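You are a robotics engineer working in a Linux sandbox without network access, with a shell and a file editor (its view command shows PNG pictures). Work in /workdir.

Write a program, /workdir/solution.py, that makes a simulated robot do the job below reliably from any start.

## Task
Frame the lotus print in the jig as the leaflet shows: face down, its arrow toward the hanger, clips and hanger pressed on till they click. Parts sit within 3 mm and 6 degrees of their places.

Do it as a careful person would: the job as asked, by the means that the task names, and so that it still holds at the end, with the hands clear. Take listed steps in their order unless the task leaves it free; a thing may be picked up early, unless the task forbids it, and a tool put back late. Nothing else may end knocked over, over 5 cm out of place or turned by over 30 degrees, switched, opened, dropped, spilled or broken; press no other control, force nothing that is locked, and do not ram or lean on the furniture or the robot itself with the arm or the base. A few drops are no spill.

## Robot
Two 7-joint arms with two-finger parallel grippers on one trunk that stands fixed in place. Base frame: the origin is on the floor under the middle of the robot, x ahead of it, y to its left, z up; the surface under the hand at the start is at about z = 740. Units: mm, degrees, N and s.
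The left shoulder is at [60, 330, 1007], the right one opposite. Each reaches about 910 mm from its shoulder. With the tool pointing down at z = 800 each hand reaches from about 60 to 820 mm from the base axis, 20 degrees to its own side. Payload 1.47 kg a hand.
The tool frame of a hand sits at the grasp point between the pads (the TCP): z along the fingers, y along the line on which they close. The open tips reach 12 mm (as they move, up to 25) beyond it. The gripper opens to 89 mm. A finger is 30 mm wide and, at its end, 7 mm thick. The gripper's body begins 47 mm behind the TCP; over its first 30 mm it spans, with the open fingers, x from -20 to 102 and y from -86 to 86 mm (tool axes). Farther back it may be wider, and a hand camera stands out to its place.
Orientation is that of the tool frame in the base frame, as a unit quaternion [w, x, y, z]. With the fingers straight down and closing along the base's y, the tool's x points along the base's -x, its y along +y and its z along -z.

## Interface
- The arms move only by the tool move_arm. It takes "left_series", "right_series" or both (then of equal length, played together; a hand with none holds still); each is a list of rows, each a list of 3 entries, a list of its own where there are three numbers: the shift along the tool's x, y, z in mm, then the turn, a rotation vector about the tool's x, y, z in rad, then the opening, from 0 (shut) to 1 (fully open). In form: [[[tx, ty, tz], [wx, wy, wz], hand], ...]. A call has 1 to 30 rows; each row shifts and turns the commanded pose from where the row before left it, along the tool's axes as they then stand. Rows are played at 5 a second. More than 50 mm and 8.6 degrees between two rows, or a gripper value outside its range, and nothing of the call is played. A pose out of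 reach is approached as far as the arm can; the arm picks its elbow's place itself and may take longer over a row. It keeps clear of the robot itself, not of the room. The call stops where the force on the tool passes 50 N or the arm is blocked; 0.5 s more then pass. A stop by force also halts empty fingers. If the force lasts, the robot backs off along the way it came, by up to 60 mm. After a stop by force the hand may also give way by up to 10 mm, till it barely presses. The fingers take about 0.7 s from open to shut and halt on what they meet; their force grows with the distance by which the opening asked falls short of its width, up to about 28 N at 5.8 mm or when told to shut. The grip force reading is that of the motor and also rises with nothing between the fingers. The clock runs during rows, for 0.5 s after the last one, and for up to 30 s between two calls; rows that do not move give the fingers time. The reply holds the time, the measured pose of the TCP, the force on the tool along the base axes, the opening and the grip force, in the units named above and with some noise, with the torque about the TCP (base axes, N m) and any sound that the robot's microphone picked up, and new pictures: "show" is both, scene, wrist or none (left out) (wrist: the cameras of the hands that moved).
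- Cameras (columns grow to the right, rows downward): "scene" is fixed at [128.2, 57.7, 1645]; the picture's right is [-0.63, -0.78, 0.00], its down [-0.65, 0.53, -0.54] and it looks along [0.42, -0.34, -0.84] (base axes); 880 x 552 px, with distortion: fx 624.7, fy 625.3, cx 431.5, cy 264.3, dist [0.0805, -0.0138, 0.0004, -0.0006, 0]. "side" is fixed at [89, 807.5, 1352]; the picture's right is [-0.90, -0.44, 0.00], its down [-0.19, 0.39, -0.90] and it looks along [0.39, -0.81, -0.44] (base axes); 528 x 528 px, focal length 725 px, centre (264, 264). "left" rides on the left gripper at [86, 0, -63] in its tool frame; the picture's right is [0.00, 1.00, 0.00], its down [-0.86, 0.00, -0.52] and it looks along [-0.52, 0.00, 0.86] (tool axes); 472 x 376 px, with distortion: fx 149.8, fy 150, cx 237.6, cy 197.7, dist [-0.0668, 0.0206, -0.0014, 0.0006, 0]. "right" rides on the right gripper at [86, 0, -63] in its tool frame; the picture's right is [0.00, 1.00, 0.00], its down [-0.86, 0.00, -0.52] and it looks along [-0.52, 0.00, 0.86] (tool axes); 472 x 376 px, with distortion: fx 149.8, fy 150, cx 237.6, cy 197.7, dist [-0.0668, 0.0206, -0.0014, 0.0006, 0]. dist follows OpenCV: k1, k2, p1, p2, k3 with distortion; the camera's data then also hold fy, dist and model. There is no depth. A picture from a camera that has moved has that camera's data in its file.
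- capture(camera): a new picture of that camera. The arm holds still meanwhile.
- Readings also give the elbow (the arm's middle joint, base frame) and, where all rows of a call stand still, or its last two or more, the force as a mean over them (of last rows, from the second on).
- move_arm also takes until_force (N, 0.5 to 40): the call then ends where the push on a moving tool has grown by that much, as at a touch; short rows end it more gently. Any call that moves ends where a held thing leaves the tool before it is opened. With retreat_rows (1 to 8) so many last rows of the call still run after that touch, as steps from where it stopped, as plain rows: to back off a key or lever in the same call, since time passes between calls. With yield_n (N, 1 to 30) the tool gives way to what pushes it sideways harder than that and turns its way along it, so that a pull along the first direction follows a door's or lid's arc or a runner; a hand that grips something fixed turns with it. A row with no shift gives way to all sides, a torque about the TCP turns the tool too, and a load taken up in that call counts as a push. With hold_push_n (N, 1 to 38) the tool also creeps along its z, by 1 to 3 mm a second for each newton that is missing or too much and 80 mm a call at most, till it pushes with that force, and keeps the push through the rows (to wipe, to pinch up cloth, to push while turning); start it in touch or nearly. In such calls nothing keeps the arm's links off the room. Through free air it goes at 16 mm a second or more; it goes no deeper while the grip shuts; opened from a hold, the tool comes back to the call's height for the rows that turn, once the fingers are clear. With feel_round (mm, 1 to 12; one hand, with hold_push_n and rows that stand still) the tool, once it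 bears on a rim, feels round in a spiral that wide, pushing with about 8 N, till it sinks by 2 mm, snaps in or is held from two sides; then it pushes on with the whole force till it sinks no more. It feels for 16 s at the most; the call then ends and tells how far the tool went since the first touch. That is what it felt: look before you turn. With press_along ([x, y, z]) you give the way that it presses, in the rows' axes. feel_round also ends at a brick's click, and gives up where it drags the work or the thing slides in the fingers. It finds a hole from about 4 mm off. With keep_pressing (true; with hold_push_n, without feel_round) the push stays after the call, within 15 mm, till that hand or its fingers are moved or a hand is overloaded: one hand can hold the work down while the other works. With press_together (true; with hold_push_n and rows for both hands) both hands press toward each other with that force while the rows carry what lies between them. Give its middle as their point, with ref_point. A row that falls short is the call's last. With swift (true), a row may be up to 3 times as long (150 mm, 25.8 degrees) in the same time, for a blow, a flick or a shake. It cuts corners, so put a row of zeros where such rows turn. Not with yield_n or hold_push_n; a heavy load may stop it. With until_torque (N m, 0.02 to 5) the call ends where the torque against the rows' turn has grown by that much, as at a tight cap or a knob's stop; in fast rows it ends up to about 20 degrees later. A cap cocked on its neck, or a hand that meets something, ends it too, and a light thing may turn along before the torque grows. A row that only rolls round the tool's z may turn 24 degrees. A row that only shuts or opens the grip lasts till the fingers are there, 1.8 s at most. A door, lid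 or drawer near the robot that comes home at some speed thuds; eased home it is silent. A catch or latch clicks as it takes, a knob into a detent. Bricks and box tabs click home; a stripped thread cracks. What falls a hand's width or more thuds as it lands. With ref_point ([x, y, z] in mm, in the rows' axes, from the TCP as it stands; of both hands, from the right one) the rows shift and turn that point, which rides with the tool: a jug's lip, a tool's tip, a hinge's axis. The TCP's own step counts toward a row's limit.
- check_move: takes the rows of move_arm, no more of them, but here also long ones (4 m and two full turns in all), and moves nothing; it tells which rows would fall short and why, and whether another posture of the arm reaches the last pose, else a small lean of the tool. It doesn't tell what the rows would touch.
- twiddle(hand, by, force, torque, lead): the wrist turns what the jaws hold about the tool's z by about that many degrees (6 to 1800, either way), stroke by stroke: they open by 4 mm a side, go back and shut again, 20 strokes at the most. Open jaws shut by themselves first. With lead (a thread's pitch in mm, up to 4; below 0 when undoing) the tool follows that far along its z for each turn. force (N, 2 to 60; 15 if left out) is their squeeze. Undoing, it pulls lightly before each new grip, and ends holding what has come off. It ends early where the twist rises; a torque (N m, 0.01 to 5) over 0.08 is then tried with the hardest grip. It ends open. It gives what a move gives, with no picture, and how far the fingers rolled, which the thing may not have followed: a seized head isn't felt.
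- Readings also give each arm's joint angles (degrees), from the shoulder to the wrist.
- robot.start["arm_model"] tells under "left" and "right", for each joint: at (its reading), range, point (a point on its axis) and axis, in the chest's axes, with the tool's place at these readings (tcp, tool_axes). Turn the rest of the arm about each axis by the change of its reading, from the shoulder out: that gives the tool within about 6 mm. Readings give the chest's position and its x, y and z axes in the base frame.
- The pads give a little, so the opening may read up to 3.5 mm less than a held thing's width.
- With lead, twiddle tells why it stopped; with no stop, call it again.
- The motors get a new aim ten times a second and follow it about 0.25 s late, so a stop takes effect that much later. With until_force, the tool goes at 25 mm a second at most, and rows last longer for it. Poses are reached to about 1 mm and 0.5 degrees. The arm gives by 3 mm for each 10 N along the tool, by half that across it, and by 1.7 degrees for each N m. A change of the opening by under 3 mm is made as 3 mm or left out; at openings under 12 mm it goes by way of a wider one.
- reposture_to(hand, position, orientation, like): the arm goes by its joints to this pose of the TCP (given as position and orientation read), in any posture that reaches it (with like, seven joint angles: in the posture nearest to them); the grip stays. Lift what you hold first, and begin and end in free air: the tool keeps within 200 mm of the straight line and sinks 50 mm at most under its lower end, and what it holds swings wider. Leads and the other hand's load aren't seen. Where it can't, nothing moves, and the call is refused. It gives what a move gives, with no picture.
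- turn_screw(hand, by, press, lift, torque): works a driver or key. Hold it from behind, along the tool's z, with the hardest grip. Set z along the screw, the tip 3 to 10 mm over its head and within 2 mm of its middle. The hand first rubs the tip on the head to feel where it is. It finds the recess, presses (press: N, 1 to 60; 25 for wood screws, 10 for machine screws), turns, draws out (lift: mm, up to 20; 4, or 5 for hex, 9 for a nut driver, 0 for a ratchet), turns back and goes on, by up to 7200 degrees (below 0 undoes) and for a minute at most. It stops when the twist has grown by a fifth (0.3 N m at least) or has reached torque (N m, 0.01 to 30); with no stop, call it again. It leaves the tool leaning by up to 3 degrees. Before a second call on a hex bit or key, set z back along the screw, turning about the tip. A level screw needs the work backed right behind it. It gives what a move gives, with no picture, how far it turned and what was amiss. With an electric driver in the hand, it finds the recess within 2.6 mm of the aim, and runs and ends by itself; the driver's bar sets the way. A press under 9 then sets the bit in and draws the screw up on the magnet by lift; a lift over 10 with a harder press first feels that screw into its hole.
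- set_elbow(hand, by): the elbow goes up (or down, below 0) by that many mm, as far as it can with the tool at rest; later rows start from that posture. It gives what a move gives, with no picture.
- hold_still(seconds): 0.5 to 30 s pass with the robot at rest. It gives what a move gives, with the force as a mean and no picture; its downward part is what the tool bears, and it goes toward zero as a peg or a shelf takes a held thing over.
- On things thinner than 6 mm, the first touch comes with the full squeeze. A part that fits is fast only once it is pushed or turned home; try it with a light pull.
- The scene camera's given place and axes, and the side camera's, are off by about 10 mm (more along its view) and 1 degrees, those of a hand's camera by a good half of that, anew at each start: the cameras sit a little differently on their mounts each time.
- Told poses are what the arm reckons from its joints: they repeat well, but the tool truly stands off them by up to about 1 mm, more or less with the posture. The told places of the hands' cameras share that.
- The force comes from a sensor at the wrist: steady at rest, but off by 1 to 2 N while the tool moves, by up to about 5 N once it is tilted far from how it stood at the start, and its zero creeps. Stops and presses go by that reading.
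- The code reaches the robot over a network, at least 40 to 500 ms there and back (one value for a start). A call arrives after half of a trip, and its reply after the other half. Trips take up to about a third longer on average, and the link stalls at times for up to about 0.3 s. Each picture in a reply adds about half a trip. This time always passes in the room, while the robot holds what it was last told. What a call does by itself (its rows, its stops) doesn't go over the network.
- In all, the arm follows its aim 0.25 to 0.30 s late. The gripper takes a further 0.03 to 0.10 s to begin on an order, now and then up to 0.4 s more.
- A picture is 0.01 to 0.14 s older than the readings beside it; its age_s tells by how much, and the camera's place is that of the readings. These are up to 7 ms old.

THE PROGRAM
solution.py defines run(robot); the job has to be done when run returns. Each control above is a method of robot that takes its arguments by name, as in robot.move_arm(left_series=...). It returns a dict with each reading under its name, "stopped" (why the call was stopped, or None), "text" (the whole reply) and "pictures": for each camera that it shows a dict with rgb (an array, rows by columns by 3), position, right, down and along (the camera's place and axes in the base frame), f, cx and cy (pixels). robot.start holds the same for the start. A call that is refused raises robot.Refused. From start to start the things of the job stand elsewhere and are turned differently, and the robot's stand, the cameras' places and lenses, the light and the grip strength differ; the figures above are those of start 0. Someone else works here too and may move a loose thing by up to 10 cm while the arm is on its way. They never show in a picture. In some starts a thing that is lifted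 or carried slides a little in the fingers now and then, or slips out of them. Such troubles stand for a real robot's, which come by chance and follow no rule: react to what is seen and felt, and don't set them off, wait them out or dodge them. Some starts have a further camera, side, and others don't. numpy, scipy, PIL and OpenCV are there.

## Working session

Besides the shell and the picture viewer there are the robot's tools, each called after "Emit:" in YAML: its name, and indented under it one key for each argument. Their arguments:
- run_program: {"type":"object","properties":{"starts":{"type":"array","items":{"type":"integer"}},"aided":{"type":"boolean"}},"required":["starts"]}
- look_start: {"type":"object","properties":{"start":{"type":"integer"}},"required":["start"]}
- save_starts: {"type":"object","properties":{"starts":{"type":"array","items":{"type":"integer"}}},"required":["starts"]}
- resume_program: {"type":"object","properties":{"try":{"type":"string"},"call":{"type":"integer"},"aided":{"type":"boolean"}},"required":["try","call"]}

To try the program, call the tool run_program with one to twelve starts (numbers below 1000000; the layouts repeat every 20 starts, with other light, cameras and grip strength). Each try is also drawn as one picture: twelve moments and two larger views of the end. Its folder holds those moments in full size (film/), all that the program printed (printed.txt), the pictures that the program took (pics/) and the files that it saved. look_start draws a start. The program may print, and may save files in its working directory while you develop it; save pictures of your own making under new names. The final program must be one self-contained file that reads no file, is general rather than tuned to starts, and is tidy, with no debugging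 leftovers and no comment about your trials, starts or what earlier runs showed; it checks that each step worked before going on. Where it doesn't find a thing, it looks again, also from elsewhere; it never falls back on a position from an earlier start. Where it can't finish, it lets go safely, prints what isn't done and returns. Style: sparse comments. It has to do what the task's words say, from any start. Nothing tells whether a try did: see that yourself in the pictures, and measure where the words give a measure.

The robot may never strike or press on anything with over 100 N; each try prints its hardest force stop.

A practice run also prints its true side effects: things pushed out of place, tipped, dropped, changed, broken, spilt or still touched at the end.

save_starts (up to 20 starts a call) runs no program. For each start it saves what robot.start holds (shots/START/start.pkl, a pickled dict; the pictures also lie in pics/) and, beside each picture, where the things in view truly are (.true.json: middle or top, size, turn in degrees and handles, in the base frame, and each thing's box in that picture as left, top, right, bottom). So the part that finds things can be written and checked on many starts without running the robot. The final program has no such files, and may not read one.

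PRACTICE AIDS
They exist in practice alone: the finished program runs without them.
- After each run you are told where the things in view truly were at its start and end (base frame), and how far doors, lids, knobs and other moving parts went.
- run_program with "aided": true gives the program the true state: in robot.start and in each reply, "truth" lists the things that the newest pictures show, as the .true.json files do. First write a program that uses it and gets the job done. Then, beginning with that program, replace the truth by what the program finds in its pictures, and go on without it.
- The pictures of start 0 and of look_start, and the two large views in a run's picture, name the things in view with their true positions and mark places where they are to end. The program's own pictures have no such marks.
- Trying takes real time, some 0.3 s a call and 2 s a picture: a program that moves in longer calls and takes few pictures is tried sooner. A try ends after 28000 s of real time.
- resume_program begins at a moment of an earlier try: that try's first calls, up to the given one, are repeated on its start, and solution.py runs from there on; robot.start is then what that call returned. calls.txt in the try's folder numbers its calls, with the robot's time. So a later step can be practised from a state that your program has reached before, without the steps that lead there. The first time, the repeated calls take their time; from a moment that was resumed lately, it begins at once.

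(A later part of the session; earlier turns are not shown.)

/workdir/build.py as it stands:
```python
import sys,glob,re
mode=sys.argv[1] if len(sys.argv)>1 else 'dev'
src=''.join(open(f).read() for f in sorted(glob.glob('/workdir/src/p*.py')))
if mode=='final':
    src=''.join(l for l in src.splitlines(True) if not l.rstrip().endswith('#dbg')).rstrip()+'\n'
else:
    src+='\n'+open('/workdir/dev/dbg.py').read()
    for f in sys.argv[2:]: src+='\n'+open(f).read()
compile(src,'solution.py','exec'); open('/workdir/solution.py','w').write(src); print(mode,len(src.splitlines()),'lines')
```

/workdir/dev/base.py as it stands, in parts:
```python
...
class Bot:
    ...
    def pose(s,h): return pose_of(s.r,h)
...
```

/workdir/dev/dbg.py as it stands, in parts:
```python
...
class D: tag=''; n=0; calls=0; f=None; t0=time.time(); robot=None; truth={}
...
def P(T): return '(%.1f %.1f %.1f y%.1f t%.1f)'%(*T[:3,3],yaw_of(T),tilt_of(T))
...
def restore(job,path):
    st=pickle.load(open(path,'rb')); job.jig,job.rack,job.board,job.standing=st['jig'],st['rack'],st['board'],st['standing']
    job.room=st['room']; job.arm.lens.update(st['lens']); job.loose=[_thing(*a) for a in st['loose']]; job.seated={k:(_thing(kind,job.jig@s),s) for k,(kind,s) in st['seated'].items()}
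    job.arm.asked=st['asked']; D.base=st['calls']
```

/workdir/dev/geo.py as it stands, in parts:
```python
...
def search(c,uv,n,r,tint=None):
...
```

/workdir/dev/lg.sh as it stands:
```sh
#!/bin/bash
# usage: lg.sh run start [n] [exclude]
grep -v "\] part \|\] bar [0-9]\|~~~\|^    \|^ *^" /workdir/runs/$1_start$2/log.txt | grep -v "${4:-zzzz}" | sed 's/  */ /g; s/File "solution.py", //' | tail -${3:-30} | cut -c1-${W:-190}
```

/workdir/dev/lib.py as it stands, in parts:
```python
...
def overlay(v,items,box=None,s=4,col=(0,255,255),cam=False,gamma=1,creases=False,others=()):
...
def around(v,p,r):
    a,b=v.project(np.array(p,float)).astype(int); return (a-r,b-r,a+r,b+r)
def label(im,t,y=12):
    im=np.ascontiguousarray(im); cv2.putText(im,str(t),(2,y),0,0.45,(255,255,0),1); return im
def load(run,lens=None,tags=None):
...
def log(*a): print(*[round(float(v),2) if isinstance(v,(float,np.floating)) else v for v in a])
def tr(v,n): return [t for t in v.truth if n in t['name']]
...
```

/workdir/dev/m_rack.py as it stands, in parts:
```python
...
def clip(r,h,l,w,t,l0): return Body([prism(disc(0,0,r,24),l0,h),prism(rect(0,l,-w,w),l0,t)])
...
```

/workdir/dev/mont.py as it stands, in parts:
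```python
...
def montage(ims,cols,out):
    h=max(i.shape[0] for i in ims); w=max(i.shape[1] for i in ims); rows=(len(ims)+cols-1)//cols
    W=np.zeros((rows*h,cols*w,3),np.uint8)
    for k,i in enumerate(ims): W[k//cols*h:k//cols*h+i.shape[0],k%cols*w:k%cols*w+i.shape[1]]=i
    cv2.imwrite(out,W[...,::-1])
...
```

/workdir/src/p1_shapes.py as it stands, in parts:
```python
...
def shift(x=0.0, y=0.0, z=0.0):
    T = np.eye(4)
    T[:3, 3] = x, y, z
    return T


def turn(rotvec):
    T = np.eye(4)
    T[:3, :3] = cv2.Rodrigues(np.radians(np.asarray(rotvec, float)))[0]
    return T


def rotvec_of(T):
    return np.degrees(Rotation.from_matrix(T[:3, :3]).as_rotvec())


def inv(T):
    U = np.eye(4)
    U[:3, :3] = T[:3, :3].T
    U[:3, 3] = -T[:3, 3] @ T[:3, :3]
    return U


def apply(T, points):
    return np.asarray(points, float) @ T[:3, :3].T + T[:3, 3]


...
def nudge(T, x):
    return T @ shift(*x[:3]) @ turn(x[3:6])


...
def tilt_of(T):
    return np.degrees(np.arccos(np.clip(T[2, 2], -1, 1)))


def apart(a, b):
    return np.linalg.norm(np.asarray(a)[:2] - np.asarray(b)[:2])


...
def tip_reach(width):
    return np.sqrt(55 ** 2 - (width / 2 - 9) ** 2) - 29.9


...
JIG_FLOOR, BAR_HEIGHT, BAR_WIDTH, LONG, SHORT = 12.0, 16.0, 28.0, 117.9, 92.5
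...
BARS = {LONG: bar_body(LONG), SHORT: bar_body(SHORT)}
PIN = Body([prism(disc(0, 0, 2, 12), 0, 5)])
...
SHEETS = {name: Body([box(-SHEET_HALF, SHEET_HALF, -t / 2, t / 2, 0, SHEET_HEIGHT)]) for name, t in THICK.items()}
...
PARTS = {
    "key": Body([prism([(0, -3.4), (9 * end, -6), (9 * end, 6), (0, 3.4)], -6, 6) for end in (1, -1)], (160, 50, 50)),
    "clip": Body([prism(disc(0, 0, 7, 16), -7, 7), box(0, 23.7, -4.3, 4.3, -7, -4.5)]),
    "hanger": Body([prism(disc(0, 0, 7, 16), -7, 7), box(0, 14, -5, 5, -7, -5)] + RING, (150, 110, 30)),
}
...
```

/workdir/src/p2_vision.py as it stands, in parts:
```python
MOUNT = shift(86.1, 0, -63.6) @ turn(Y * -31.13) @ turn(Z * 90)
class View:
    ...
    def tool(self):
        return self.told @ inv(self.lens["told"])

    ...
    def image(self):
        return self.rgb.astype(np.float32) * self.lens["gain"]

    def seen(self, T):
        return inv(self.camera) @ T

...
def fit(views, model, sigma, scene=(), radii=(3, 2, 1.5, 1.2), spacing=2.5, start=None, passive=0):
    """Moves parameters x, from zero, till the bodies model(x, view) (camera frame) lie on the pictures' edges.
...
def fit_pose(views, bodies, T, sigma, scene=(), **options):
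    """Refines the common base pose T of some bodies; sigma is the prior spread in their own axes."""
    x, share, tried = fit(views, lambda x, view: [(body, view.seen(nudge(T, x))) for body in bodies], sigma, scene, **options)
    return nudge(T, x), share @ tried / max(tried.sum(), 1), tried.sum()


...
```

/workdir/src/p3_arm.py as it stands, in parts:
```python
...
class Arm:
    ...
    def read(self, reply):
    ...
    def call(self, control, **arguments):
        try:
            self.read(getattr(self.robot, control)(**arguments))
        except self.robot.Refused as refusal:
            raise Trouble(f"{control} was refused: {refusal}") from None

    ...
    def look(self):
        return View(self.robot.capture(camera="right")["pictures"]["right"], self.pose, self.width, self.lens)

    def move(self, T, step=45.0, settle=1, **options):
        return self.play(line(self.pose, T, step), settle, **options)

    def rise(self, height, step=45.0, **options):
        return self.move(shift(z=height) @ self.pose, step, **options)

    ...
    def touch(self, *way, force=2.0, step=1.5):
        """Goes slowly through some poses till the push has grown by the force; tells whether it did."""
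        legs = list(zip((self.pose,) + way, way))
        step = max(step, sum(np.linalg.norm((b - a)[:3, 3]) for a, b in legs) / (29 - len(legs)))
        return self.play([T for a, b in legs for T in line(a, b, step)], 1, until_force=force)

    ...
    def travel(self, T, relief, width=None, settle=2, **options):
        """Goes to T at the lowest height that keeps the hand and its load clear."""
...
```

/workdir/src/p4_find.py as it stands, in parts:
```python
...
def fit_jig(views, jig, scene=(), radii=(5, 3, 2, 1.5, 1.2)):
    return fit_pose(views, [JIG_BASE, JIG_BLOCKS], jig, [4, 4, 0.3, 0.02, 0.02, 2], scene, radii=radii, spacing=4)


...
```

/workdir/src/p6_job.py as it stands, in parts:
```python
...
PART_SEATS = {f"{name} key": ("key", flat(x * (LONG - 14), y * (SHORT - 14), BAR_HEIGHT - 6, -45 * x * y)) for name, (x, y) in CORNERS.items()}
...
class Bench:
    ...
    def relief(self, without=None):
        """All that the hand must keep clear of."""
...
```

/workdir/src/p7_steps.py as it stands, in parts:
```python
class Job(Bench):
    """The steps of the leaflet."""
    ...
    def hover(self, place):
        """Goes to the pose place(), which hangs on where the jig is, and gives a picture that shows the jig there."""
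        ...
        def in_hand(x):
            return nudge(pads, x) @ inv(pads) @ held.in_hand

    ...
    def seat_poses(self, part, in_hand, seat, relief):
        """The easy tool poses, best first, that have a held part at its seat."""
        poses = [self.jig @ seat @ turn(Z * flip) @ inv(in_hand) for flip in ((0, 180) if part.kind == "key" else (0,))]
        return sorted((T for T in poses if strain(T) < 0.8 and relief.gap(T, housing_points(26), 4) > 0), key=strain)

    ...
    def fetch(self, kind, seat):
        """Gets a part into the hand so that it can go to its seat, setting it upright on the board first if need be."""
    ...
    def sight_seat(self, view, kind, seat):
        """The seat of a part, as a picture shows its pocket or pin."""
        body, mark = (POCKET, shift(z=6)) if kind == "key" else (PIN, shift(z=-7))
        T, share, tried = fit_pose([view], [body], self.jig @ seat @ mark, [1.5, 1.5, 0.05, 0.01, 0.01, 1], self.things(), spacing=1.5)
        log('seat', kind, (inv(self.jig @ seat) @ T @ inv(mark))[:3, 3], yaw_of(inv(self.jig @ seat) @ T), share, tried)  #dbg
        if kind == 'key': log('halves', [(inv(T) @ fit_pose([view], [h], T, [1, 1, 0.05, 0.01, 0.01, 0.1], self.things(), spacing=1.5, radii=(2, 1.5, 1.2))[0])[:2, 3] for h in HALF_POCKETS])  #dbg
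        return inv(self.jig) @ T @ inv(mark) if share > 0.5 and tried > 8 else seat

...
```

View /workdir/v/a.png

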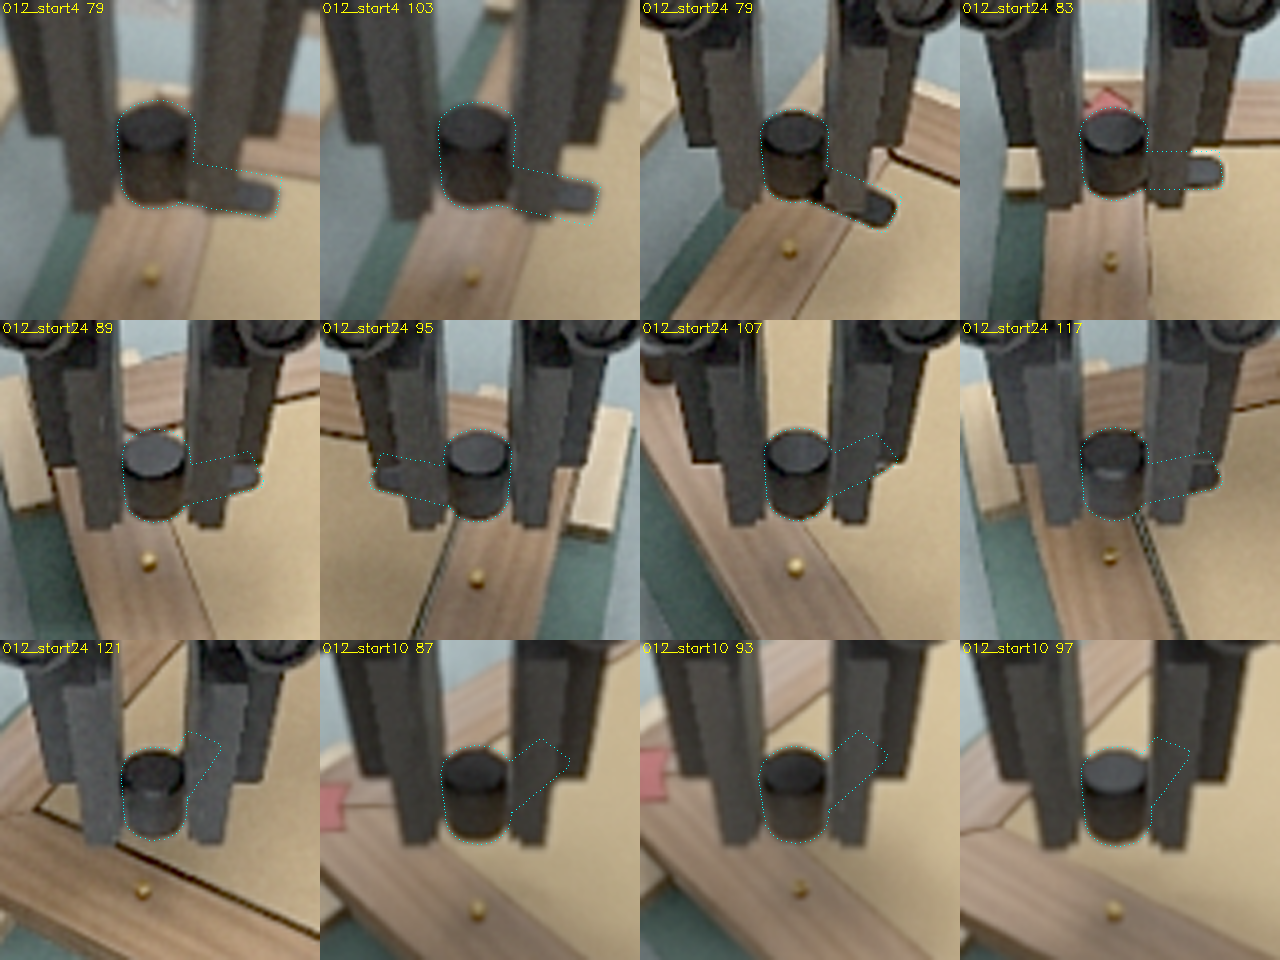

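```bash
cd /workdir/dev && cat > t41.py <<'E'
exec(open('lib.py').read())
import re
# entries: (run, view n of last hover, call)
ent=[('012_start4',91,412),('012_start4',159,641),('012_start24',90,493),('012_start24',101,619),('012_start24',108,674),('012_start24',123,838),('012_start24',129,855),('012_start44',103,314),('012_start44',109,357),('012_start44',115,402),('012_start44',121,419),('012_start44',127,444),('012_start10',98,479),('012_start10',110,516)]
cache={}
out=[]
for run,n,c in ent:
    vs=cache.setdefault(run,{v.n:v for v in load(run)}) if run not in cache else cache[run]
    v=vs[n-1]; s=v.state
    # first hover after the pick
    m=n-1
    while 'hover' in vs[m-1].tag and vs[m-1].state['held']: m-=1
    line_=[l for l in open('/workdir/runs/%s/moves.txt'%run) if l.startswith('%d '%c)][0]
    pos=np.array(eval(re.search(r' t [\d.]+ (\[[^]]*\])',line_).group(1)))
    L=[l for l in open('/workdir/runs/%s/log.txt'%run) if l.startswith('[c%d '%c) and 'start' in l][0]
    miss=np.array([float(a) for a in re.search(r'start \w+ \[([^]]*)\]',L).group(1).split()])
    out.append((run,n-1,m,c,pos,miss))
    kind,_,ih=s['held']
    pads_=shift(z=tip_reach(14)-5); f=lambda x: nudge(pads_,x)@inv(pads_)@ih
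    things=[(PARTS[k] if k in PARTS else SHEETS[k] if k in SHEETS else BARS[LONG if k=='long bar' else SHORT],s['jig']@S) for k,S in s['seated'].values()]
    x,share,tried=fit([v],lambda x,view:[(PARTS[kind],view.seen(view.tool@f(x)))],[2, 0.5, 0.7, 1, 4, 2],spacing=1.5)
    ih1=f(x); ih0=vs[m].state['held'][2]
    seat=min((S for kk,S in PART_SEATS.values() if kk==kind),key=lambda S:apart((s['jig']@S)[:3,3],pos))
    mt=(inv(v.tool)@s['jig']@seat)[:3,:3]@(miss*(1,1,0))
    d=apply(ih0,(0,0,-7))-apply(ih1,(0,0,-7))
    print(run,n-1,m,kind,'miss tool',mt[:2],'z',miss[2],' bottom0-bottom1',d,' miss with ih0',(mt+d)[:2], 'tilt0 %.1f'%(180-tilt_of(ih0)))
E
python3 t41.py
```

```text
012_start4 90 90 clip miss tool [-1.48 -0.  ] z -0.18  bottom0-bottom1 [ 1.87  0.05 -0.13]  miss with ih0 [0.39 0.05] tilt0 0.0
012_start4 158 158 hanger miss tool [-0.91 -1.82] z 2.3  bottom0-bottom1 [ 1.46  0.71 -1.31]  miss with ih0 [ 0.54 -1.11] tilt0 0.0
012_start24 89 88 clip miss tool [1.48 0.77] z 0.9  bottom0-bottom1 [ 2.07  0.48 -0.54]  miss with ih0 [3.56 1.26] tilt0 0.0
012_start24 100 100 clip miss tool [-1.53  0.08] z 1.09  bottom0-bottom1 [-0.22  0.18 -0.63]  miss with ih0 [-1.75  0.25] tilt0 0.0
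012_start24 107 106 clip miss tool [ 0.5  -0.11] z 1.96  bottom0-bottom1 [ 1.54  0.07 -0.65]  miss with ih0 [ 2.04 -0.04] tilt0 0.0
012_start24 122 121 clip miss tool [-0.26 -0.54] z 0.89  bottom0-bottom1 [ 0.64 -0.08 -0.72]  miss with ih0 [ 0.38 -0.62] tilt0 0.0
012_start24 128 128 hanger miss tool [ 0.29 -0.38] z 0.84  bottom0-bottom1 [ 1.08  0.15 -1.25]  miss with ih0 [ 1.37 -0.23] tilt0 0.0
012_start44 102 102 clip miss tool [-1.78  0.66] z 2.21  bottom0-bottom1 [ 2.2  -0.16 -0.53]  miss with ih0 [0.43 0.5 ] tilt0 0.0
012_start44 108 108 clip miss tool [-1.65 -0.08] z 0.45  bottom0-bottom1 [ 1.81  0.28 -0.73]  miss with ih0 [0.16 0.2 ] tilt0 0.0
012_start44 114 114 clip miss tool [-1.44 -0.48] z 2.17  bottom0-bottom1 [ 3.45  0.23 -0.85]  miss with ih0 [ 2.01 -0.25] tilt0 0.0
012_start44 120 120 clip miss tool [ 0.27 -0.03] z 1.57  bottom0-bottom1 [ 2.46 -0.   -1.1 ]  miss with ih0 [ 2.73 -0.03] tilt0 0.0
012_start44 126 126 hanger miss tool [-1.48  0.35] z 0.42  bottom0-bottom1 [ 1.28  0.04 -0.27]  miss with ih0 [-0.2   0.39] tilt0 0.0
012_start10 97 97 clip miss tool [-2.23 -0.23] z 2.22  bottom0-bottom1 [ 1.45  0.36 -0.66]  miss with ih0 [-0.78  0.13] tilt0 0.0
012_start10 109 109 clip miss tool [0.47 0.07] z 1.76  bottom0-bottom1 [ 1.31  0.27 -0.69]  miss with ih0 [1.77 0.34] tilt0 0.0
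```

```bash
cd /workdir
cat > dev/r4.py <<'E'
RESUME='/workdir/runs/012_start24/ckpt/near_right_clip.pkl'
def run(robot):
    job=Job(robot); restore(job,RESUME); arm=job.arm
    try:
        kind,seat=PART_SEATS['near right clip']
        part=job.fetch(kind,seat)
        view=job.hover(lambda: shift(z=34)@job.seat_poses(part,part.in_hand,seat,job.relief())[0])
        seen=job.sight_seat(view,kind,seat)
        goal=job.jig@seen@inv(part.in_hand)
        log('CK hover',D.calls+D.base, P(goal), part.in_hand[:3,3])
        def where(): return (inv(goal)@arm.pose)[:3,3]*(1,1,-1)
        def rep(t): log(t,where(),arm.force@goal[:3,:3],np.array(arm.reply['right_moment'])@goal[:3,:3],arm.reply['stopped'] and 'stop',arm.reply.get('heard'))
        def jog(steps,**o):
            arm.call('move_arm',right_series=[[list(map(float,s)),[0,0,0],0.0] for s in steps],**o)
        def down(x,y,f=2):
            arm.move(goal@shift(x,y,-12),10); arm.touch(goal@shift(x,y,-8),goal@shift(x,y,0),force=f); rep('touch')
        ref=None
        for y in 0,0.6,-0.6:
            down(-3.5,y); z0=where()[2]
            jog([(0,0,1.5),(0,0,0)]); rep('preload')
            for k in range(7):
                jog([(1.1,0,0),(0,0,0)]); rep(' step')
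                if where()[2]<z0-1.2: ref=where(); break
            if ref is not None: break
        log('ref',ref)
        if ref is not None:
            arm.touch(arm.pose@shift(z=6),force=4); rep('deeper'); ref=where()
            for dx,dy in (2,0),(-2,0.4),(2.5,-0.5),(-2,-0.8):
                arm.rise(8,4); down(ref[0]+dx,ref[1]+dy); jog([(0,0,1.5),(0,0,0)]); rep('preload')
                jog([(-np.sign(dx)*0.4,0,0)]*11+[(0,0,0)],until_force=6); rep('sweep')
                arm.touch(arm.pose@shift(z=6),force=4); rep('deeper')
            for dx,dy in (1.5,0.5),(-1,-1):
                arm.rise(8,4); down(ref[0]+dx,ref[1]+dy)
                jog([(0,0,0)]*3,hold_push_n=8,feel_round=2.5); rep('feel'); log(arm.reply['time_s'],[l for l in arm.reply['text'].splitlines() if not l.startswith(('left','right','chest','truth'))][:5])
            arm.rise(8,4); arm.look()
    except Exception as e:
        log(traceback.format_exc()); print(repr(e))
    log('real',time.time()-D.t0)
E
python3 build.py dev dev/r4.py
```

```text
dev 1831 lines
```

Emit:
resume_program:
  try: "012_start24"
  call: 251

```text
start 24: the program ran to its end; ended at 593 s after 38 calls; force stops 1, the hardest at 56 N; side effects: frame clip3 is still touched; picture: runs/013_start24/film.png
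truly, at the start (base frame, mm): green framing jig middle [508.0, -190.0, 750.0], turned -90.0 degrees; long frame bar middle [497.0, 191.0, 756.0], turned -8.0 degrees; pinned short frame bar middle [488.0, 126.0, 756.0], turned -8.0 degrees; long frame bar middle [478.0, 61.0, 756.0], turned -8.0 degrees; plain short frame bar middle [469.0, -5.0, 754.0], turned -8.0 degrees; clear pane middle [568.0, -497.0, 812.0], turned 90.0 degrees; cream window mount middle [568.0, -377.0, 811.0], turned 90.0 degrees; lotus print middle [568.0, -557.0, 811.0], turned 90.0 degrees; brown backing board middle [568.0, -435.0, 811.0], turned 175.0 degrees; red dovetail key middle [354.0, -377.0, 754.0], turned 135.0 degrees; red dovetail key middle [371.0, -331.0, 746.0], turned -16.0 degrees; red dovetail key middle [452.0, -331.0, 746.0], turned -175.0 degrees; red dovetail key middle [388.0, -543.0, 754.0], turned 11.0 degrees; black frame clip middle [354.0, -418.0, 755.0], turned -156.0 degrees; black frame clip middle [576.0, -408.0, 755.0], turned 84.0 degrees; black frame clip middle [448.0, -468.0, 755.0], turned -159.0 degrees
truly, at the end (base frame, mm): green framing jig middle [509.0, -190.0, 750.0], turned -90.0 degrees; long frame bar middle [509.0, -113.0, 762.0], turned -180.0 degrees; pinned short frame bar middle [610.0, -190.0, 762.0], turned 90.0 degrees; long frame bar middle [510.0, -266.0, 762.0], turned 0.0 degrees; plain short frame bar middle [407.0, -190.0, 760.0], turned -90.0 degrees; clear pane middle [509.0, -192.0, 757.0], turned -90.0 degrees; cream window mount middle [508.0, -192.0, 760.0], turned -90.0 degrees; lotus print middle [509.0, -191.0, 762.0], turned -90.0 degrees; brown backing board middle [509.0, -191.0, 765.0], turned -90.0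 degrees; red dovetail key middle [613.0, -111.0, 762.0], turned -46.0 degrees; red dovetail key middle [405.0, -269.0, 762.0], turned -44.0 degrees; red dovetail key middle [614.0, -269.0, 762.0], turned 50.0 degrees; red dovetail key middle [404.0, -111.0, 762.0], turned 42.0 degrees; black frame clip middle [354.0, -418.0, 755.0], turned -156.0 degrees; black frame clip middle [576.0, -408.0, 755.0], turned 84.0 degrees; black frame clip middle [448.0, -468.0, 755.0], turned -159.0 degrees
```

```bash
cd /workdir; dev/lg.sh 013 24 70; tail -5 runs/013_start24/moves.txt | cut -c1-300
```

```text
[c3 p2] pinch clip (420.5 -505.1 755.3 y1.1 t0.0) (14, 22, True) 76.0 [-0. 0. 0.] [-0. 0. 24.06]
[c4 p3] last look clip 1.16 365.22
[c6 p3] take clip 14 14.0 [0.03 0.31 0.5 ] [-0.3 -0.7 0.8]
[c8 p4] jig [ 1.27 -0.2 0.3 ] 0.82 93.0
[c8 p4] seat clip [-1.74 -0.8 -0. ] 0.0 0.64 14.0
[c8 p4] CK hover 259 (466.0 -265.5 800.2 y-14.9 t180.0) [ 0.03 0. 24.56]
[c10 p4] touch [-2.68 0.01 3.39] [-0.21 0.78 -0.2 ] [0.09 0.04 0. ] stop None
[c11 p4] preload [-2.68 0.01 3.29] [-0.68 1.32 -2.9 ] [ 0.11 -0.01 -0.01] None None
[c12 p4] step [-2.46 0.06 3.29] [-2.87 1.28 -3.7 ] [ 0.09 -0.02 0. ] None None
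[c13 p4] step [-2.2 -0.12 3.29] [-3.5 1.24 -4.4 ] [ 0.08 -0.04 0. ] None None
[c14 p4] step [-1.76 -0.03 3.59] [-4.54 1.21 -4.7 ] [ 0.08 -0.09 0. ] None None
[c15 p4] step [-1.03 -0.01 3.49] [-5.88 1.25 -5.4 ] [ 0.11 -0.14 0. ] None None
[c16 p4] step [-0.74 -0.09 3.49] [-8.09 0.7 -6.4 ] [ 0.04 -0.2 -0. ] None None
[c17 p4] step [-0.62 -0.02 3.49] [-7.92 0.97 -6.4 ] [ 0.06 -0.19 -0. ] None None
[c18 p4] step [ 0.59 -0.13 3.09] [-8.14 0.51 -6.3 ] [ 0.05 -0.22 -0. ] None None
[c20 p4] touch [-3.55 0.24 4.09] [ 0.06 0.61 -0.7 ] [ 0.08 0.03 -0.01] stop None
[c21 p4] preload [-3.55 0.24 4.09] [-0.69 0.91 -3. ] [0.07 0. 0. ] None None
[c22 p4] step [-3.04 0.21 3.99] [-2.84 1.38 -5.7 ] [ 0.08 -0.04 0. ] None None
[c23 p4] step [-0.9 0.47 2.99] [ 0.35 0.53 -0.2 ] [0.1 0.03 0. ] None None
[c24 p4] step [0.14 0.5 3.09] [-0.6 0.47 -0.6 ] [0.09 0.03 0. ] None None
[c25 p4] step [0.43 0.43 3.09] [-3.2 0.43 -1.5 ] [ 0.07 -0.06 -0.01] None None
[c26 p4] step [0.65 0.47 3.09] [-5.04 0.51 -2.2 ] [ 0.08 -0.1 -0.01] None None
[c27 p4] step [0.31 0.35 3.29] [-6.62 0.41 -3.5 ] [ 0.06 -0.16 -0.01] None None
[c28 p4] step [0.5 0.3 3.29] [-8.14 0.51 -4.5 ] [ 0.07 -0.25 -0. ] None None
[c30 p4] touch [-4.2 -0.62 4.49] [-0.26 0.59 -0.9 ] [0.07 0.04 0. ] stop None
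[c31 p4] preload [-4.2 -0.62 4.49] [-0.84 0.74 -3. ] [0.05 0.04 0. ] None None
[c32 p4] step [-3.62 -1.19 4.49] [-2.92 1.09 -5.9 ] [ 0.05 -0.01 0.01] None None
[c33 p4] step [-1.78 -1.26 3.99] [-1.62 0.53 -3.1 ] [0.1 0.03 0. ] None None
[c34 p4] step [-0.54 -1.28 3.99] [-0.93 0.77 -2.9 ] [0.15 0.04 0. ] None None
[c35 p4] step [ 0.13 -1.46 3.89] [-1.66 0.75 -3.2 ] [0.13 0.03 0. ] None None
[c36 p4] step [ 1.35 -1.58 3.59] [-1.42 0.48 -3.2 ] [0.11 0.03 0. ] None None
[c37 p4] step [ 1.98 -1.54 3.39] [-1.86 0.39 -3.3 ] [0.08 0.01 0.01] None None
[c38 p4] step [ 3.8 -1.3 3.39] [-1.52 0.51 -3.1 ] [0.13 0.04 0. ] None None
[c38 p4] ref None
[c38 p4] real 757.87
34 move_arm 2 {} t 589.3 [465.8, -264.1, 804.2] w 13.7 27.9 F [-1.1, -0.5, 2.9] M [0.13, -0.08, 0.0] J [ -1   6  10 141  -2  33  26] E [ 140 -322 1294]  {'stops so far': '1, the hardest at 56 N'} 1.9s
35 move_arm 2 {} t 590.3 [466.5, -264.1, 804.1] w 13.7 28.1 F [-1.8, -0.3, 3.2] M [0.12, -0.06, 0.0] J [ -1   6  10 141  -2  33  26] E [ 141 -322 1293]  {'stops so far': '1, the hardest at 56 N'} 1.9s
36 move_arm 2 {} t 591.2 [467.7, -264.3, 803.8] w 13.7 27.9 F [-1.5, -0.1, 3.2] M [0.1, -0.06, 0.0] J [ -1   6  10 141  -2  33  26] E [ 142 -322 1293]  {'stops so far': '1, the hardest at 56 N'} 1.9s
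37 move_arm 2 {} t 592.3 [468.3, -264.5, 803.6] w 13.7 28.2 F [-1.9, 0.1, 3.3] M [0.07, -0.03, -0.01] J [ -1   6  10 140  -2  33  26] E [ 143 -323 1293]  {'stops so far': '1, the hardest at 56 N'} 1.9s
38 move_arm 2 {} t 593.3 [470.0, -265.2, 803.6] w 13.7 28.6 F [-1.6, -0.1, 3.1] M [0.12, -0.07, 0.0] J [ -1   6  10 140  -2  33  26] E [ 144 -323 1292]  {'stops so far': '1, the hardest at 56 N'} 1.9s
```

```bash
cd /workdir && cat > dev/r4.py <<'E'
RESUME='/workdir/runs/012_start24/ckpt/near_right_clip.pkl'
def run(robot):
    job=Job(robot); restore(job,RESUME); arm=job.arm
    try:
        kind,seat=PART_SEATS['near right clip']
        part=job.fetch(kind,seat)
        view=job.hover(lambda: shift(z=34)@job.seat_poses(part,part.in_hand,seat,job.relief())[0])
        seen=job.sight_seat(view,kind,seat)
        goal=job.jig@seen@inv(part.in_hand)
        log('CK hover',D.calls+D.base, P(goal), part.in_hand[:3,3]); pickle.dump((goal,part.in_hand,job.jig,seen),open('goal.pkl','wb'))
        for yaw in 90,180,0:
            arm.travel(goal@shift(z=-34)@turn(Z*-yaw),job.relief(),look=True)
        arm.move(goal@shift(z=-20),look=True)
        def where(): return (inv(goal)@arm.pose)[:3,3]*(1,1,-1)
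        def rep(t): log(t,where(),arm.force@goal[:3,:3],np.array(arm.reply['right_moment'])@goal[:3,:3],arm.reply['stopped'] and 'stop',arm.reply.get('heard'))
        def down(x,y,f=2.5):
            arm.move(goal@shift(x,y,-8),10,0); arm.touch(goal@shift(x,y,0.5),force=f,step=1.0); rep('touch'); h=where(); arm.rise(7.5-h[2],settle=0); return h
        hs=[down(x,0) for x in (0,-0.8,0.8,-1.6,1.6,-2.4,2.4,-3.2,3.2,-4,4,-5,5)]
        ref=min(hs,key=lambda h:h[2])
        for y in -0.6,0.6,-1.2,1.2,-1.8,1.8: down(ref[0],y)
        for x in -6,6,-7,7,-8,8,-9,9: down(x,0,1.5)
        arm.move(goal@shift(z=-20),look=True)
    except Exception as e:
        log(traceback.format_exc()); print(repr(e))
    log('real',time.time()-D.t0)
E
python3 build.py dev dev/r4.py
```

```text
dev 1818 lines
```

Emit:
resume_program:
  try: "012_start24"
  call: 251
  aided: true

```text
start 24: the program ran to its end; ended at 677 s after 95 calls; force stops 0; side effects: frame clip3 is still touched; picture: runs/014_start24/film.png
truly, at the start (base frame, mm): green framing jig middle [508.0, -190.0, 750.0], turned -90.0 degrees; long frame bar middle [497.0, 191.0, 756.0], turned -8.0 degrees; pinned short frame bar middle [488.0, 126.0, 756.0], turned -8.0 degrees; long frame bar middle [478.0, 61.0, 756.0], turned -8.0 degrees; plain short frame bar middle [469.0, -5.0, 754.0], turned -8.0 degrees; clear pane middle [568.0, -497.0, 812.0], turned 90.0 degrees; cream window mount middle [568.0, -377.0, 811.0], turned 90.0 degrees; lotus print middle [568.0, -557.0, 811.0], turned 90.0 degrees; brown backing board middle [568.0, -435.0, 811.0], turned 175.0 degrees; red dovetail key middle [354.0, -377.0, 754.0], turned 135.0 degrees; red dovetail key middle [371.0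, -331.0, 746.0], turned -16.0 degrees; red dovetail key middle [452.0, -331.0, 746.0], turned -175.0 degrees; red dovetail key middle [388.0, -543.0, 754.0], turned 11.0 degrees; black frame clip middle [354.0, -418.0, 755.0], turned -156.0 degrees; black frame clip middle [576.0, -408.0, 755.0], turned 84.0 degrees; black frame clip middle [448.0, -468.0, 755.0], turned -159.0 degrees
truly, at the end (base frame, mm): green framing jig middle [508.0, -190.0, 750.0], turned -90.0 degrees; long frame bar middle [508.0, -113.0, 762.0], turned -180.0 degrees; pinned short frame bar middle [610.0, -189.0, 762.0], turned 90.0 degrees; long frame bar middle [508.0, -266.0, 762.0], turned 0.0 degrees; plain short frame bar middle [406.0, -189.0, 760.0], turned -90.0 degrees; brown backing board middle [509.0, -191.0, 765.0], turned -90.0 degrees; red dovetail key middle [613.0, -111.0, 762.0], turned -46.0 degrees; red dovetail key middle [404.0, -269.0, 762.0], turned -48.0 degrees; red dovetail key middle [612.0, -269.0, 762.0], turned 46.0 degrees; red dovetail key middle [404.0, -111.0, 762.0], turned 42.0 degrees; black frame clip middle [354.0, -418.0, 755.0], turned -156.0 degrees; black frame clip middle [576.0, -408.0, 755.0], turned 84.0 degrees; black frame clip middle [448.0, -468.0, 755.0], turned -159.0 degrees; black frame clip middle [465.0, -256.0, 795.0], turned 4.0 degrees; brass picture hanger middle [409.0, -636.0, 747.0], turned 158.0 degrees; framing parts board middle [508.0, -465.0, 755.0], turned -90.0 degrees
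```

```bash
cd /workdir; dev/lg.sh 014 24 70
```

```text
[c3 p2] pinch clip (420.5 -505.2 755.3 y1.2 t0.0) (14, 22, True) 106.0 [0. 0. 0.] [ 0. 0. 24.06]
[c4 p3] last look clip 1.18 382.55
[c6 p3] take clip 14 13.7 [0.26 0.18 0.41] [-0.3 -0.8 0.5]
[c8 p4] jig [ 2.14 -0.35 0.03] 0.86 95.0
[c8 p4] seat clip [-0.97 1.45 0. ] 0.01 0.69 13.0
[c8 p4] CK hover 259 (464.1 -264.8 799.9 y14.9 t180.0) [ 0.26 0. 24.47]
[c15 p8] touch [0.63 0.3 4.45] [-0.37 0.62 -0.8 ] [0.08 0.06 0. ] stop None
[c18 p8] touch [-0.46 -0.3 4.35] [-0.71 0.33 -0.4 ] [ 0.04 0.12 -0.01] stop None
[c21 p8] touch [0.53 0.27 4.45] [-0.64 0.45 -0.4 ] [ 0.04 0.11 -0.01] stop None
[c24 p8] touch [-2. 0.43 0.95] [-0.61 0.35 -0.9 ] [0.04 0.11 0. ] stop None
[c27 p8] touch [2.04 0.05 4.65] [-0.49 0.28 -0.5 ] [0.04 0.07 0. ] stop None
[c30 p8] touch [-1.89 -0.37 3.75] [-0.18 0.68 -0.6 ] [0.05 0.08 0.01] stop None
[c33 p8] touch [ 2.89 -0.03 4.35] [-0.59 0.26 -0.7 ] [0.02 0.07 0. ] stop None
[c36 p8] touch [-2.84 0.1 3.95] [-0.61 0.35 -0.3 ] [0.03 0.1 0. ] stop None
[c39 p8] touch [ 3.47 -0.29 4.55] [-0.5 0.7 -0.2] [0.09 0.09 0. ] stop None
[c42 p8] touch [-3.61 -0.11 4.55] [-0.68 0.23 -0.4 ] [0.03 0.1 0.01] stop None
[c45 p8] touch [ 3.3 -0.02 4.45] [-0.86 0.5 -0.4 ] [0.06 0.12 0.01] stop None
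[c48 p8] touch [-4.88 0.38 4.55] [-0.57 0.57 -0.4 ] [0.06 0.09 0.01] stop None
[c51 p8] touch [5.77 0.43 4.05] [-0.08 0.29 -0.4 ] [0.04 0.11 0. ] stop None
[c54 p8] touch [-1.74 -0.54 4.45] [-0.76 0.52 -0.5 ] [0.06 0.11 0. ] stop None
[c57 p8] touch [-2.48 0.3 4.05] [-0.81 0.3 -0.5 ] [0.05 0.12 0. ] stop None
[c60 p8] touch [-2.65 -0.99 4.25] [-0.76 0.52 -0.6 ] [0.03 0.14 0. ] stop None
[c63 p8] touch [-2.1 1.23 4.45] [-0.91 0.69 -0.5 ] [0.07 0.15 0. ] stop None
[c66 p8] touch [-1.86 -2.02 4.55] [-0.95 0.47 -0.7 ] [0.05 0.12 0. ] stop None
[c69 p8] touch [-1.94 1.79 4.55] [-0.9 0.28 -0.3 ] [0.02 0.15 0. ] stop None
[c72 p8] touch [-5.75 0.15 4.45] [-1.27 0.49 -0.7 ] [0.06 0.17 0. ] stop None
[c75 p8] touch [ 6.13 0.21 -0.45] [-0.98 0.57 -0.7 ] [0.05 0.15 0. ] stop None
[c78 p8] touch [-6.72 -0.11 4.35] [-0.95 0.47 -0.5 ] [0.07 0.13 0. ] stop None
[c81 p8] touch [ 7.27 0.21 -0.35] [-1.02 0.35 -0.5 ] [0.04 0.16 0. ] stop None
[c84 p8] touch [-8.29 -0.01 4.15] [-0.78 0.21 -0.2 ] [0.01 0.11 0. ] stop None
[c87 p8] touch [ 7.52 0.07 -0.15] [-0.9 0.28 -0.2 ] [0.02 0.14 0. ] None None
[c90 p8] touch [-8.73 0.08 4.55] [-0.91 0.69 -0.1 ] [0.1 0.14 0.01] stop None
[c93 p8] touch [ 9.52 -0.44 -0.55] [-1.02 0.35 -0.2 ] [0.03 0.15 0. ] stop None
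[c95 p9] real 204.78
```

```bash
cd /workdir/dev && cat > t42.py <<'E'
exec(open('lib.py').read())
goal,ih,jig,seen=pickle.load(open('/workdir/runs/014_start24/goal.pkl','rb'))
vs=load('014_start24'); ims=[]
print('entry tool',apply(goal,(-2.1,0.15,0)),'pin est',(jig@seen)[:3,3],'jig',P(jig))
for v in vs:
    s=v.state
    print(v.n,v.tag,P(v.tool),P(v.reading),[(t['centre'],t['yaw'],t['tilt']) for t in tr(v,'clip') if t['centre'][2]>760 or abs(t['centre'][1]+500)<15])
    if v.n<3: continue
    for z in (0,):
        T,share,tried=fit_pose([v],[PIN],jig@seen@shift(z=-7),[1.5,1.5,0.05,0.01,0.01,1],[(PARTS['clip'],v.tool@ih)],spacing=1.5)
        print('    pin',T[:3,3],share,tried,' in tool axes rel. est',(inv(v.tool)@T)[:3,3]-(inv(v.tool)@jig@seen@shift(z=-7))[:3,3])
    J,share,tried=fit_jig([v],jig); print('    jig',(inv(jig)@J)[:3,3],share)
    for sig in [2,0.5,0.01,0.01,0.01,2],[2,0.5,2,0.01,0.01,2]:
        f=lambda x: nudge(np.eye(4),x)@ih
        x,share,tried=fit([v],lambda x,view:[(PARTS['clip'],view.seen(view.tool@f(x)))],sig,spacing=1.5); print('    hand',x,share)
    ims.append(label(overlay(v,[(PIN,T),(PARTS['clip'],v.tool@ih)],around(v,(T[:3,3]+(v.tool@ih)[:3,3])/2,32),7,gamma=0.6),v.n))
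T,share,tried=fit_pose(vs[3:7],[PIN],jig@seen@shift(z=-7),[1.5,1.5,2,0.01,0.01,1],spacing=1.5); print('multi',T[:3,3],share)
print('lens',(inv(MOUNT)@vs[0].lens['mount'])[:3,3],rotvec_of(inv(MOUNT)@vs[0].lens['mount']))
montage(ims,3,'/workdir/v/a.png')
E
python3 t42.py
```

```text
entry tool [ 462.13 -265.46  799.85] pin est [ 464.38 -264.71  775.38] jig (510.9 -189.3 752.4 y-0.1 t0.0)
0 fetch/inspect/travel/_play2 (391.6 -478.0 806.2 y-39.8 t179.7) (391.5 -478.2 806.2 y-39.9 t179.6) [([429.0, -506.0, 755.0], -90.0, 0)]
1 fetch/inspect/travel/_play2 (443.7 -469.0 805.3 y-119.9 t179.9) (443.5 -469.6 805.3 y-120.0 t179.9) [([429.0, -506.0, 755.0], -90.0, 0)]
2 run/fetch/travel/_play2 (421.0 -504.6 808.6 y-73.7 t179.9) (420.6 -505.1 808.6 y-73.7 t179.9) [([429.0, -506.0, 755.0], -90.0, 0)]
3 run/hover/travel/_play2 (463.7 -263.5 834.1 y15.0 t179.8) (463.4 -263.5 833.9 y15.1 t179.7) [([464.0, -255.0, 810.0], 4.0, 1)]
    pin [ 463.43 -265.04  768.38] 0.9285714285714286 14.0  in tool axes rel. est [-1.    0.07 -0.  ]
    jig [-3.86 -0.    0.01] 0.8861788617886179
    hand [ 0.09 -0.16  0.    0.   -0.   -0.55] [0.88]
    hand [-1.18 -0.23  1.59  0.   -0.   -1.29] [0.86]
4 <module>/run/travel/_play2 (464.3 -264.2 834.3 y104.9 t179.6) (464.0 -264.7 834.3 y104.9 t179.7) [([455.0, -264.0, 810.0], 94.0, 1)]
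    pin [ 464.38 -264.5   768.38] 0.8571428571428571 14.0  in tool axes rel. est [0.2  0.06 0.  ]
    jig [-2.52  0.91  0.52] 0.7426470588235294
    hand [ 0.77 -0.03 -0.   -0.    0.    3.39] [0.76]
    hand [ 0.86 -0.01 -0.12 -0.    0.    3.5 ] [0.74]
5 <module>/run/travel/_play2 (464.0 -264.6 833.9 y-164.9 t179.8) (463.8 -265.4 833.7 y-165.1 t179.7) [([463.0, -274.0, 809.0], -176.0, 1)]
    pin [ 464.03 -264.8   768.38] 0.9285714285714286 14.0  in tool axes rel. est [0.36 0.01 0.  ]
    jig [-2.93  0.28  0.13] 0.9040404040404041
    hand [ 0.11 -0.08  0.    0.   -0.   -0.42] [0.83]
    hand [-1.25 -0.19  1.73  0.   -0.   -1.36] [0.86]
6 <module>/run/travel/_play2 (464.2 -264.7 834.0 y15.0 t179.8) (464.0 -265.1 833.7 y14.9 t179.8) [([465.0, -256.0, 809.0], 4.0, 1)]
    pin [ 464.41 -264.75  768.38] 0.7857142857142857 14.0  in tool axes rel. est [0.02 0.05 0.  ]
    jig [-3.34  0.19  0.2 ] 0.912
    hand [ 0.1  -0.19  0.    0.   -0.   -0.28] [0.88]
    hand [-1.08 -0.32  1.48  0.   -0.   -1.01] [0.86]
7 <module>/run/move/_play2 (463.9 -264.5 820.2 y14.9 t179.8) (463.8 -264.9 820.4 y14.9 t179.8) [([465.0, -256.0, 796.0], 4.0, 1)]
    pin [ 463.75 -264.74  768.38] 0.9333333333333333 15.0  in tool axes rel. est [-0.61 -0.13 -0.  ]
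    jig [-1.37  0.46  0.45] 0.7983193277310925
    hand [ 0.08 -0.19  0.    0.   -0.   -0.87] [0.81]
    hand [-1.12 -0.3   1.54  0.   -0.   -1.25] [0.86]
8 <module>/run/move/_play2 (464.1 -264.4 819.2 y14.8 t179.9) (464.1 -264.5 819.2 y14.7 t179.8) [([465.0, -256.0, 795.0], 4.0, 1)]
    pin [ 464.66 -264.68  768.38] 0.8 15.0  in tool axes rel. est [ 0.28  0.04 -0.  ]
    jig [-0.24  0.43  0.57] 0.6779661016949152
    hand [ 0.1  -0.33  0.    0.   -0.   -1.45] [0.82]
    hand [-0.88 -0.38  1.27  0.   -0.   -1.78] [0.84]
multi [ 463.78 -265.05  768.75] 0.8035714285714286
lens [ 1.15  2.38 -7.39] [0.08 0.12 0.27]
```

View /workdir/v/a.png

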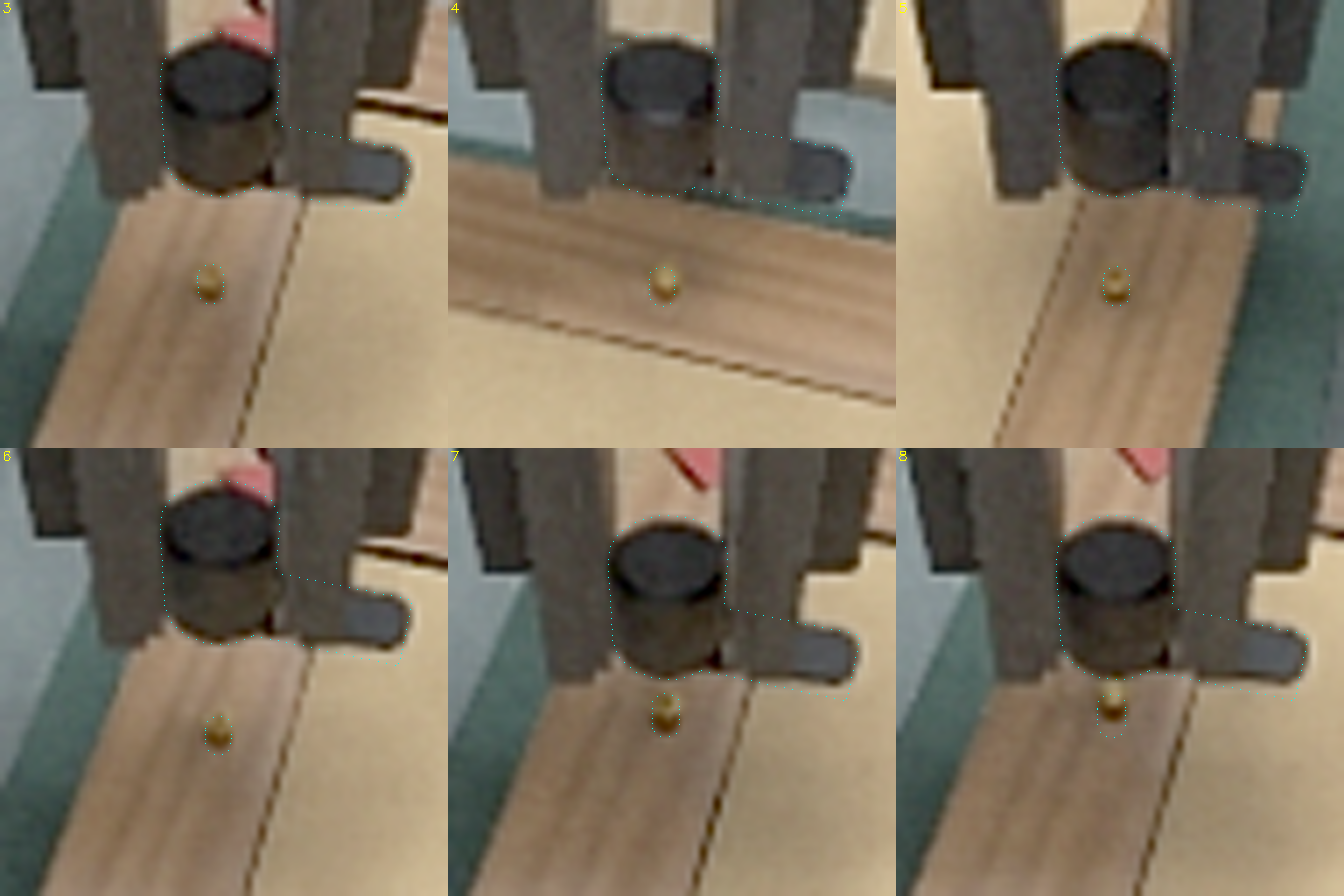

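```bash
cd /workdir/dev && cat > t43.py <<'E'
exec(open('lib.py').read())
ims=[]
for run,ns in (('014_start24',(3,4,5,8)),('012_start4',(90,158)),('012_start44',(102,114,126)),('012_start10',(97,109))):
    vs={v.n:v for v in load(run)}
    for n in ns:
        v=vs[n]; s=v.state; c=(v.tool@s['held'][2])[:3,3]
        seat=min((S for kk,S in PART_SEATS.values() if kk!='key'),key=lambda S:apart((s['jig']@S)[:3,3],c))
        p=apply(s['jig']@seat,(0,0,-4.5)); x0,y0,x1,y1=around(v,p,11)
        I=v.image[y0:y1,x0:x1]; w=np.median(I.reshape(-1,3),0)
        L=np.log(I+6)-np.log(w+6)
        f1=L[...,1]-L[...,2]-(L[...,0]-L[...,1])*0   # g-b
        f2=(L[...,0]+L[...,1])/2-L[...,2]
        lin=((I[...,0]/w[0]+I[...,1]/w[1])/2-I[...,2]/w[2])
        row=[np.clip(I,0,255).astype(np.uint8)]+[np.repeat(np.clip(60+f*k,0,255).astype(np.uint8)[...,None],3,2) for f,k in ((f1,200),(lin,400),(-L[...,2],130))]
        ims.append(np.vstack([cv2.resize(a,None,fx=5,fy=5,interpolation=cv2.INTER_NEAREST)[::-1,::-1] for a in row]))
montage(ims,11,'/workdir/v/a.png')
E
python3 t43.py
```

```text
(no output)
```

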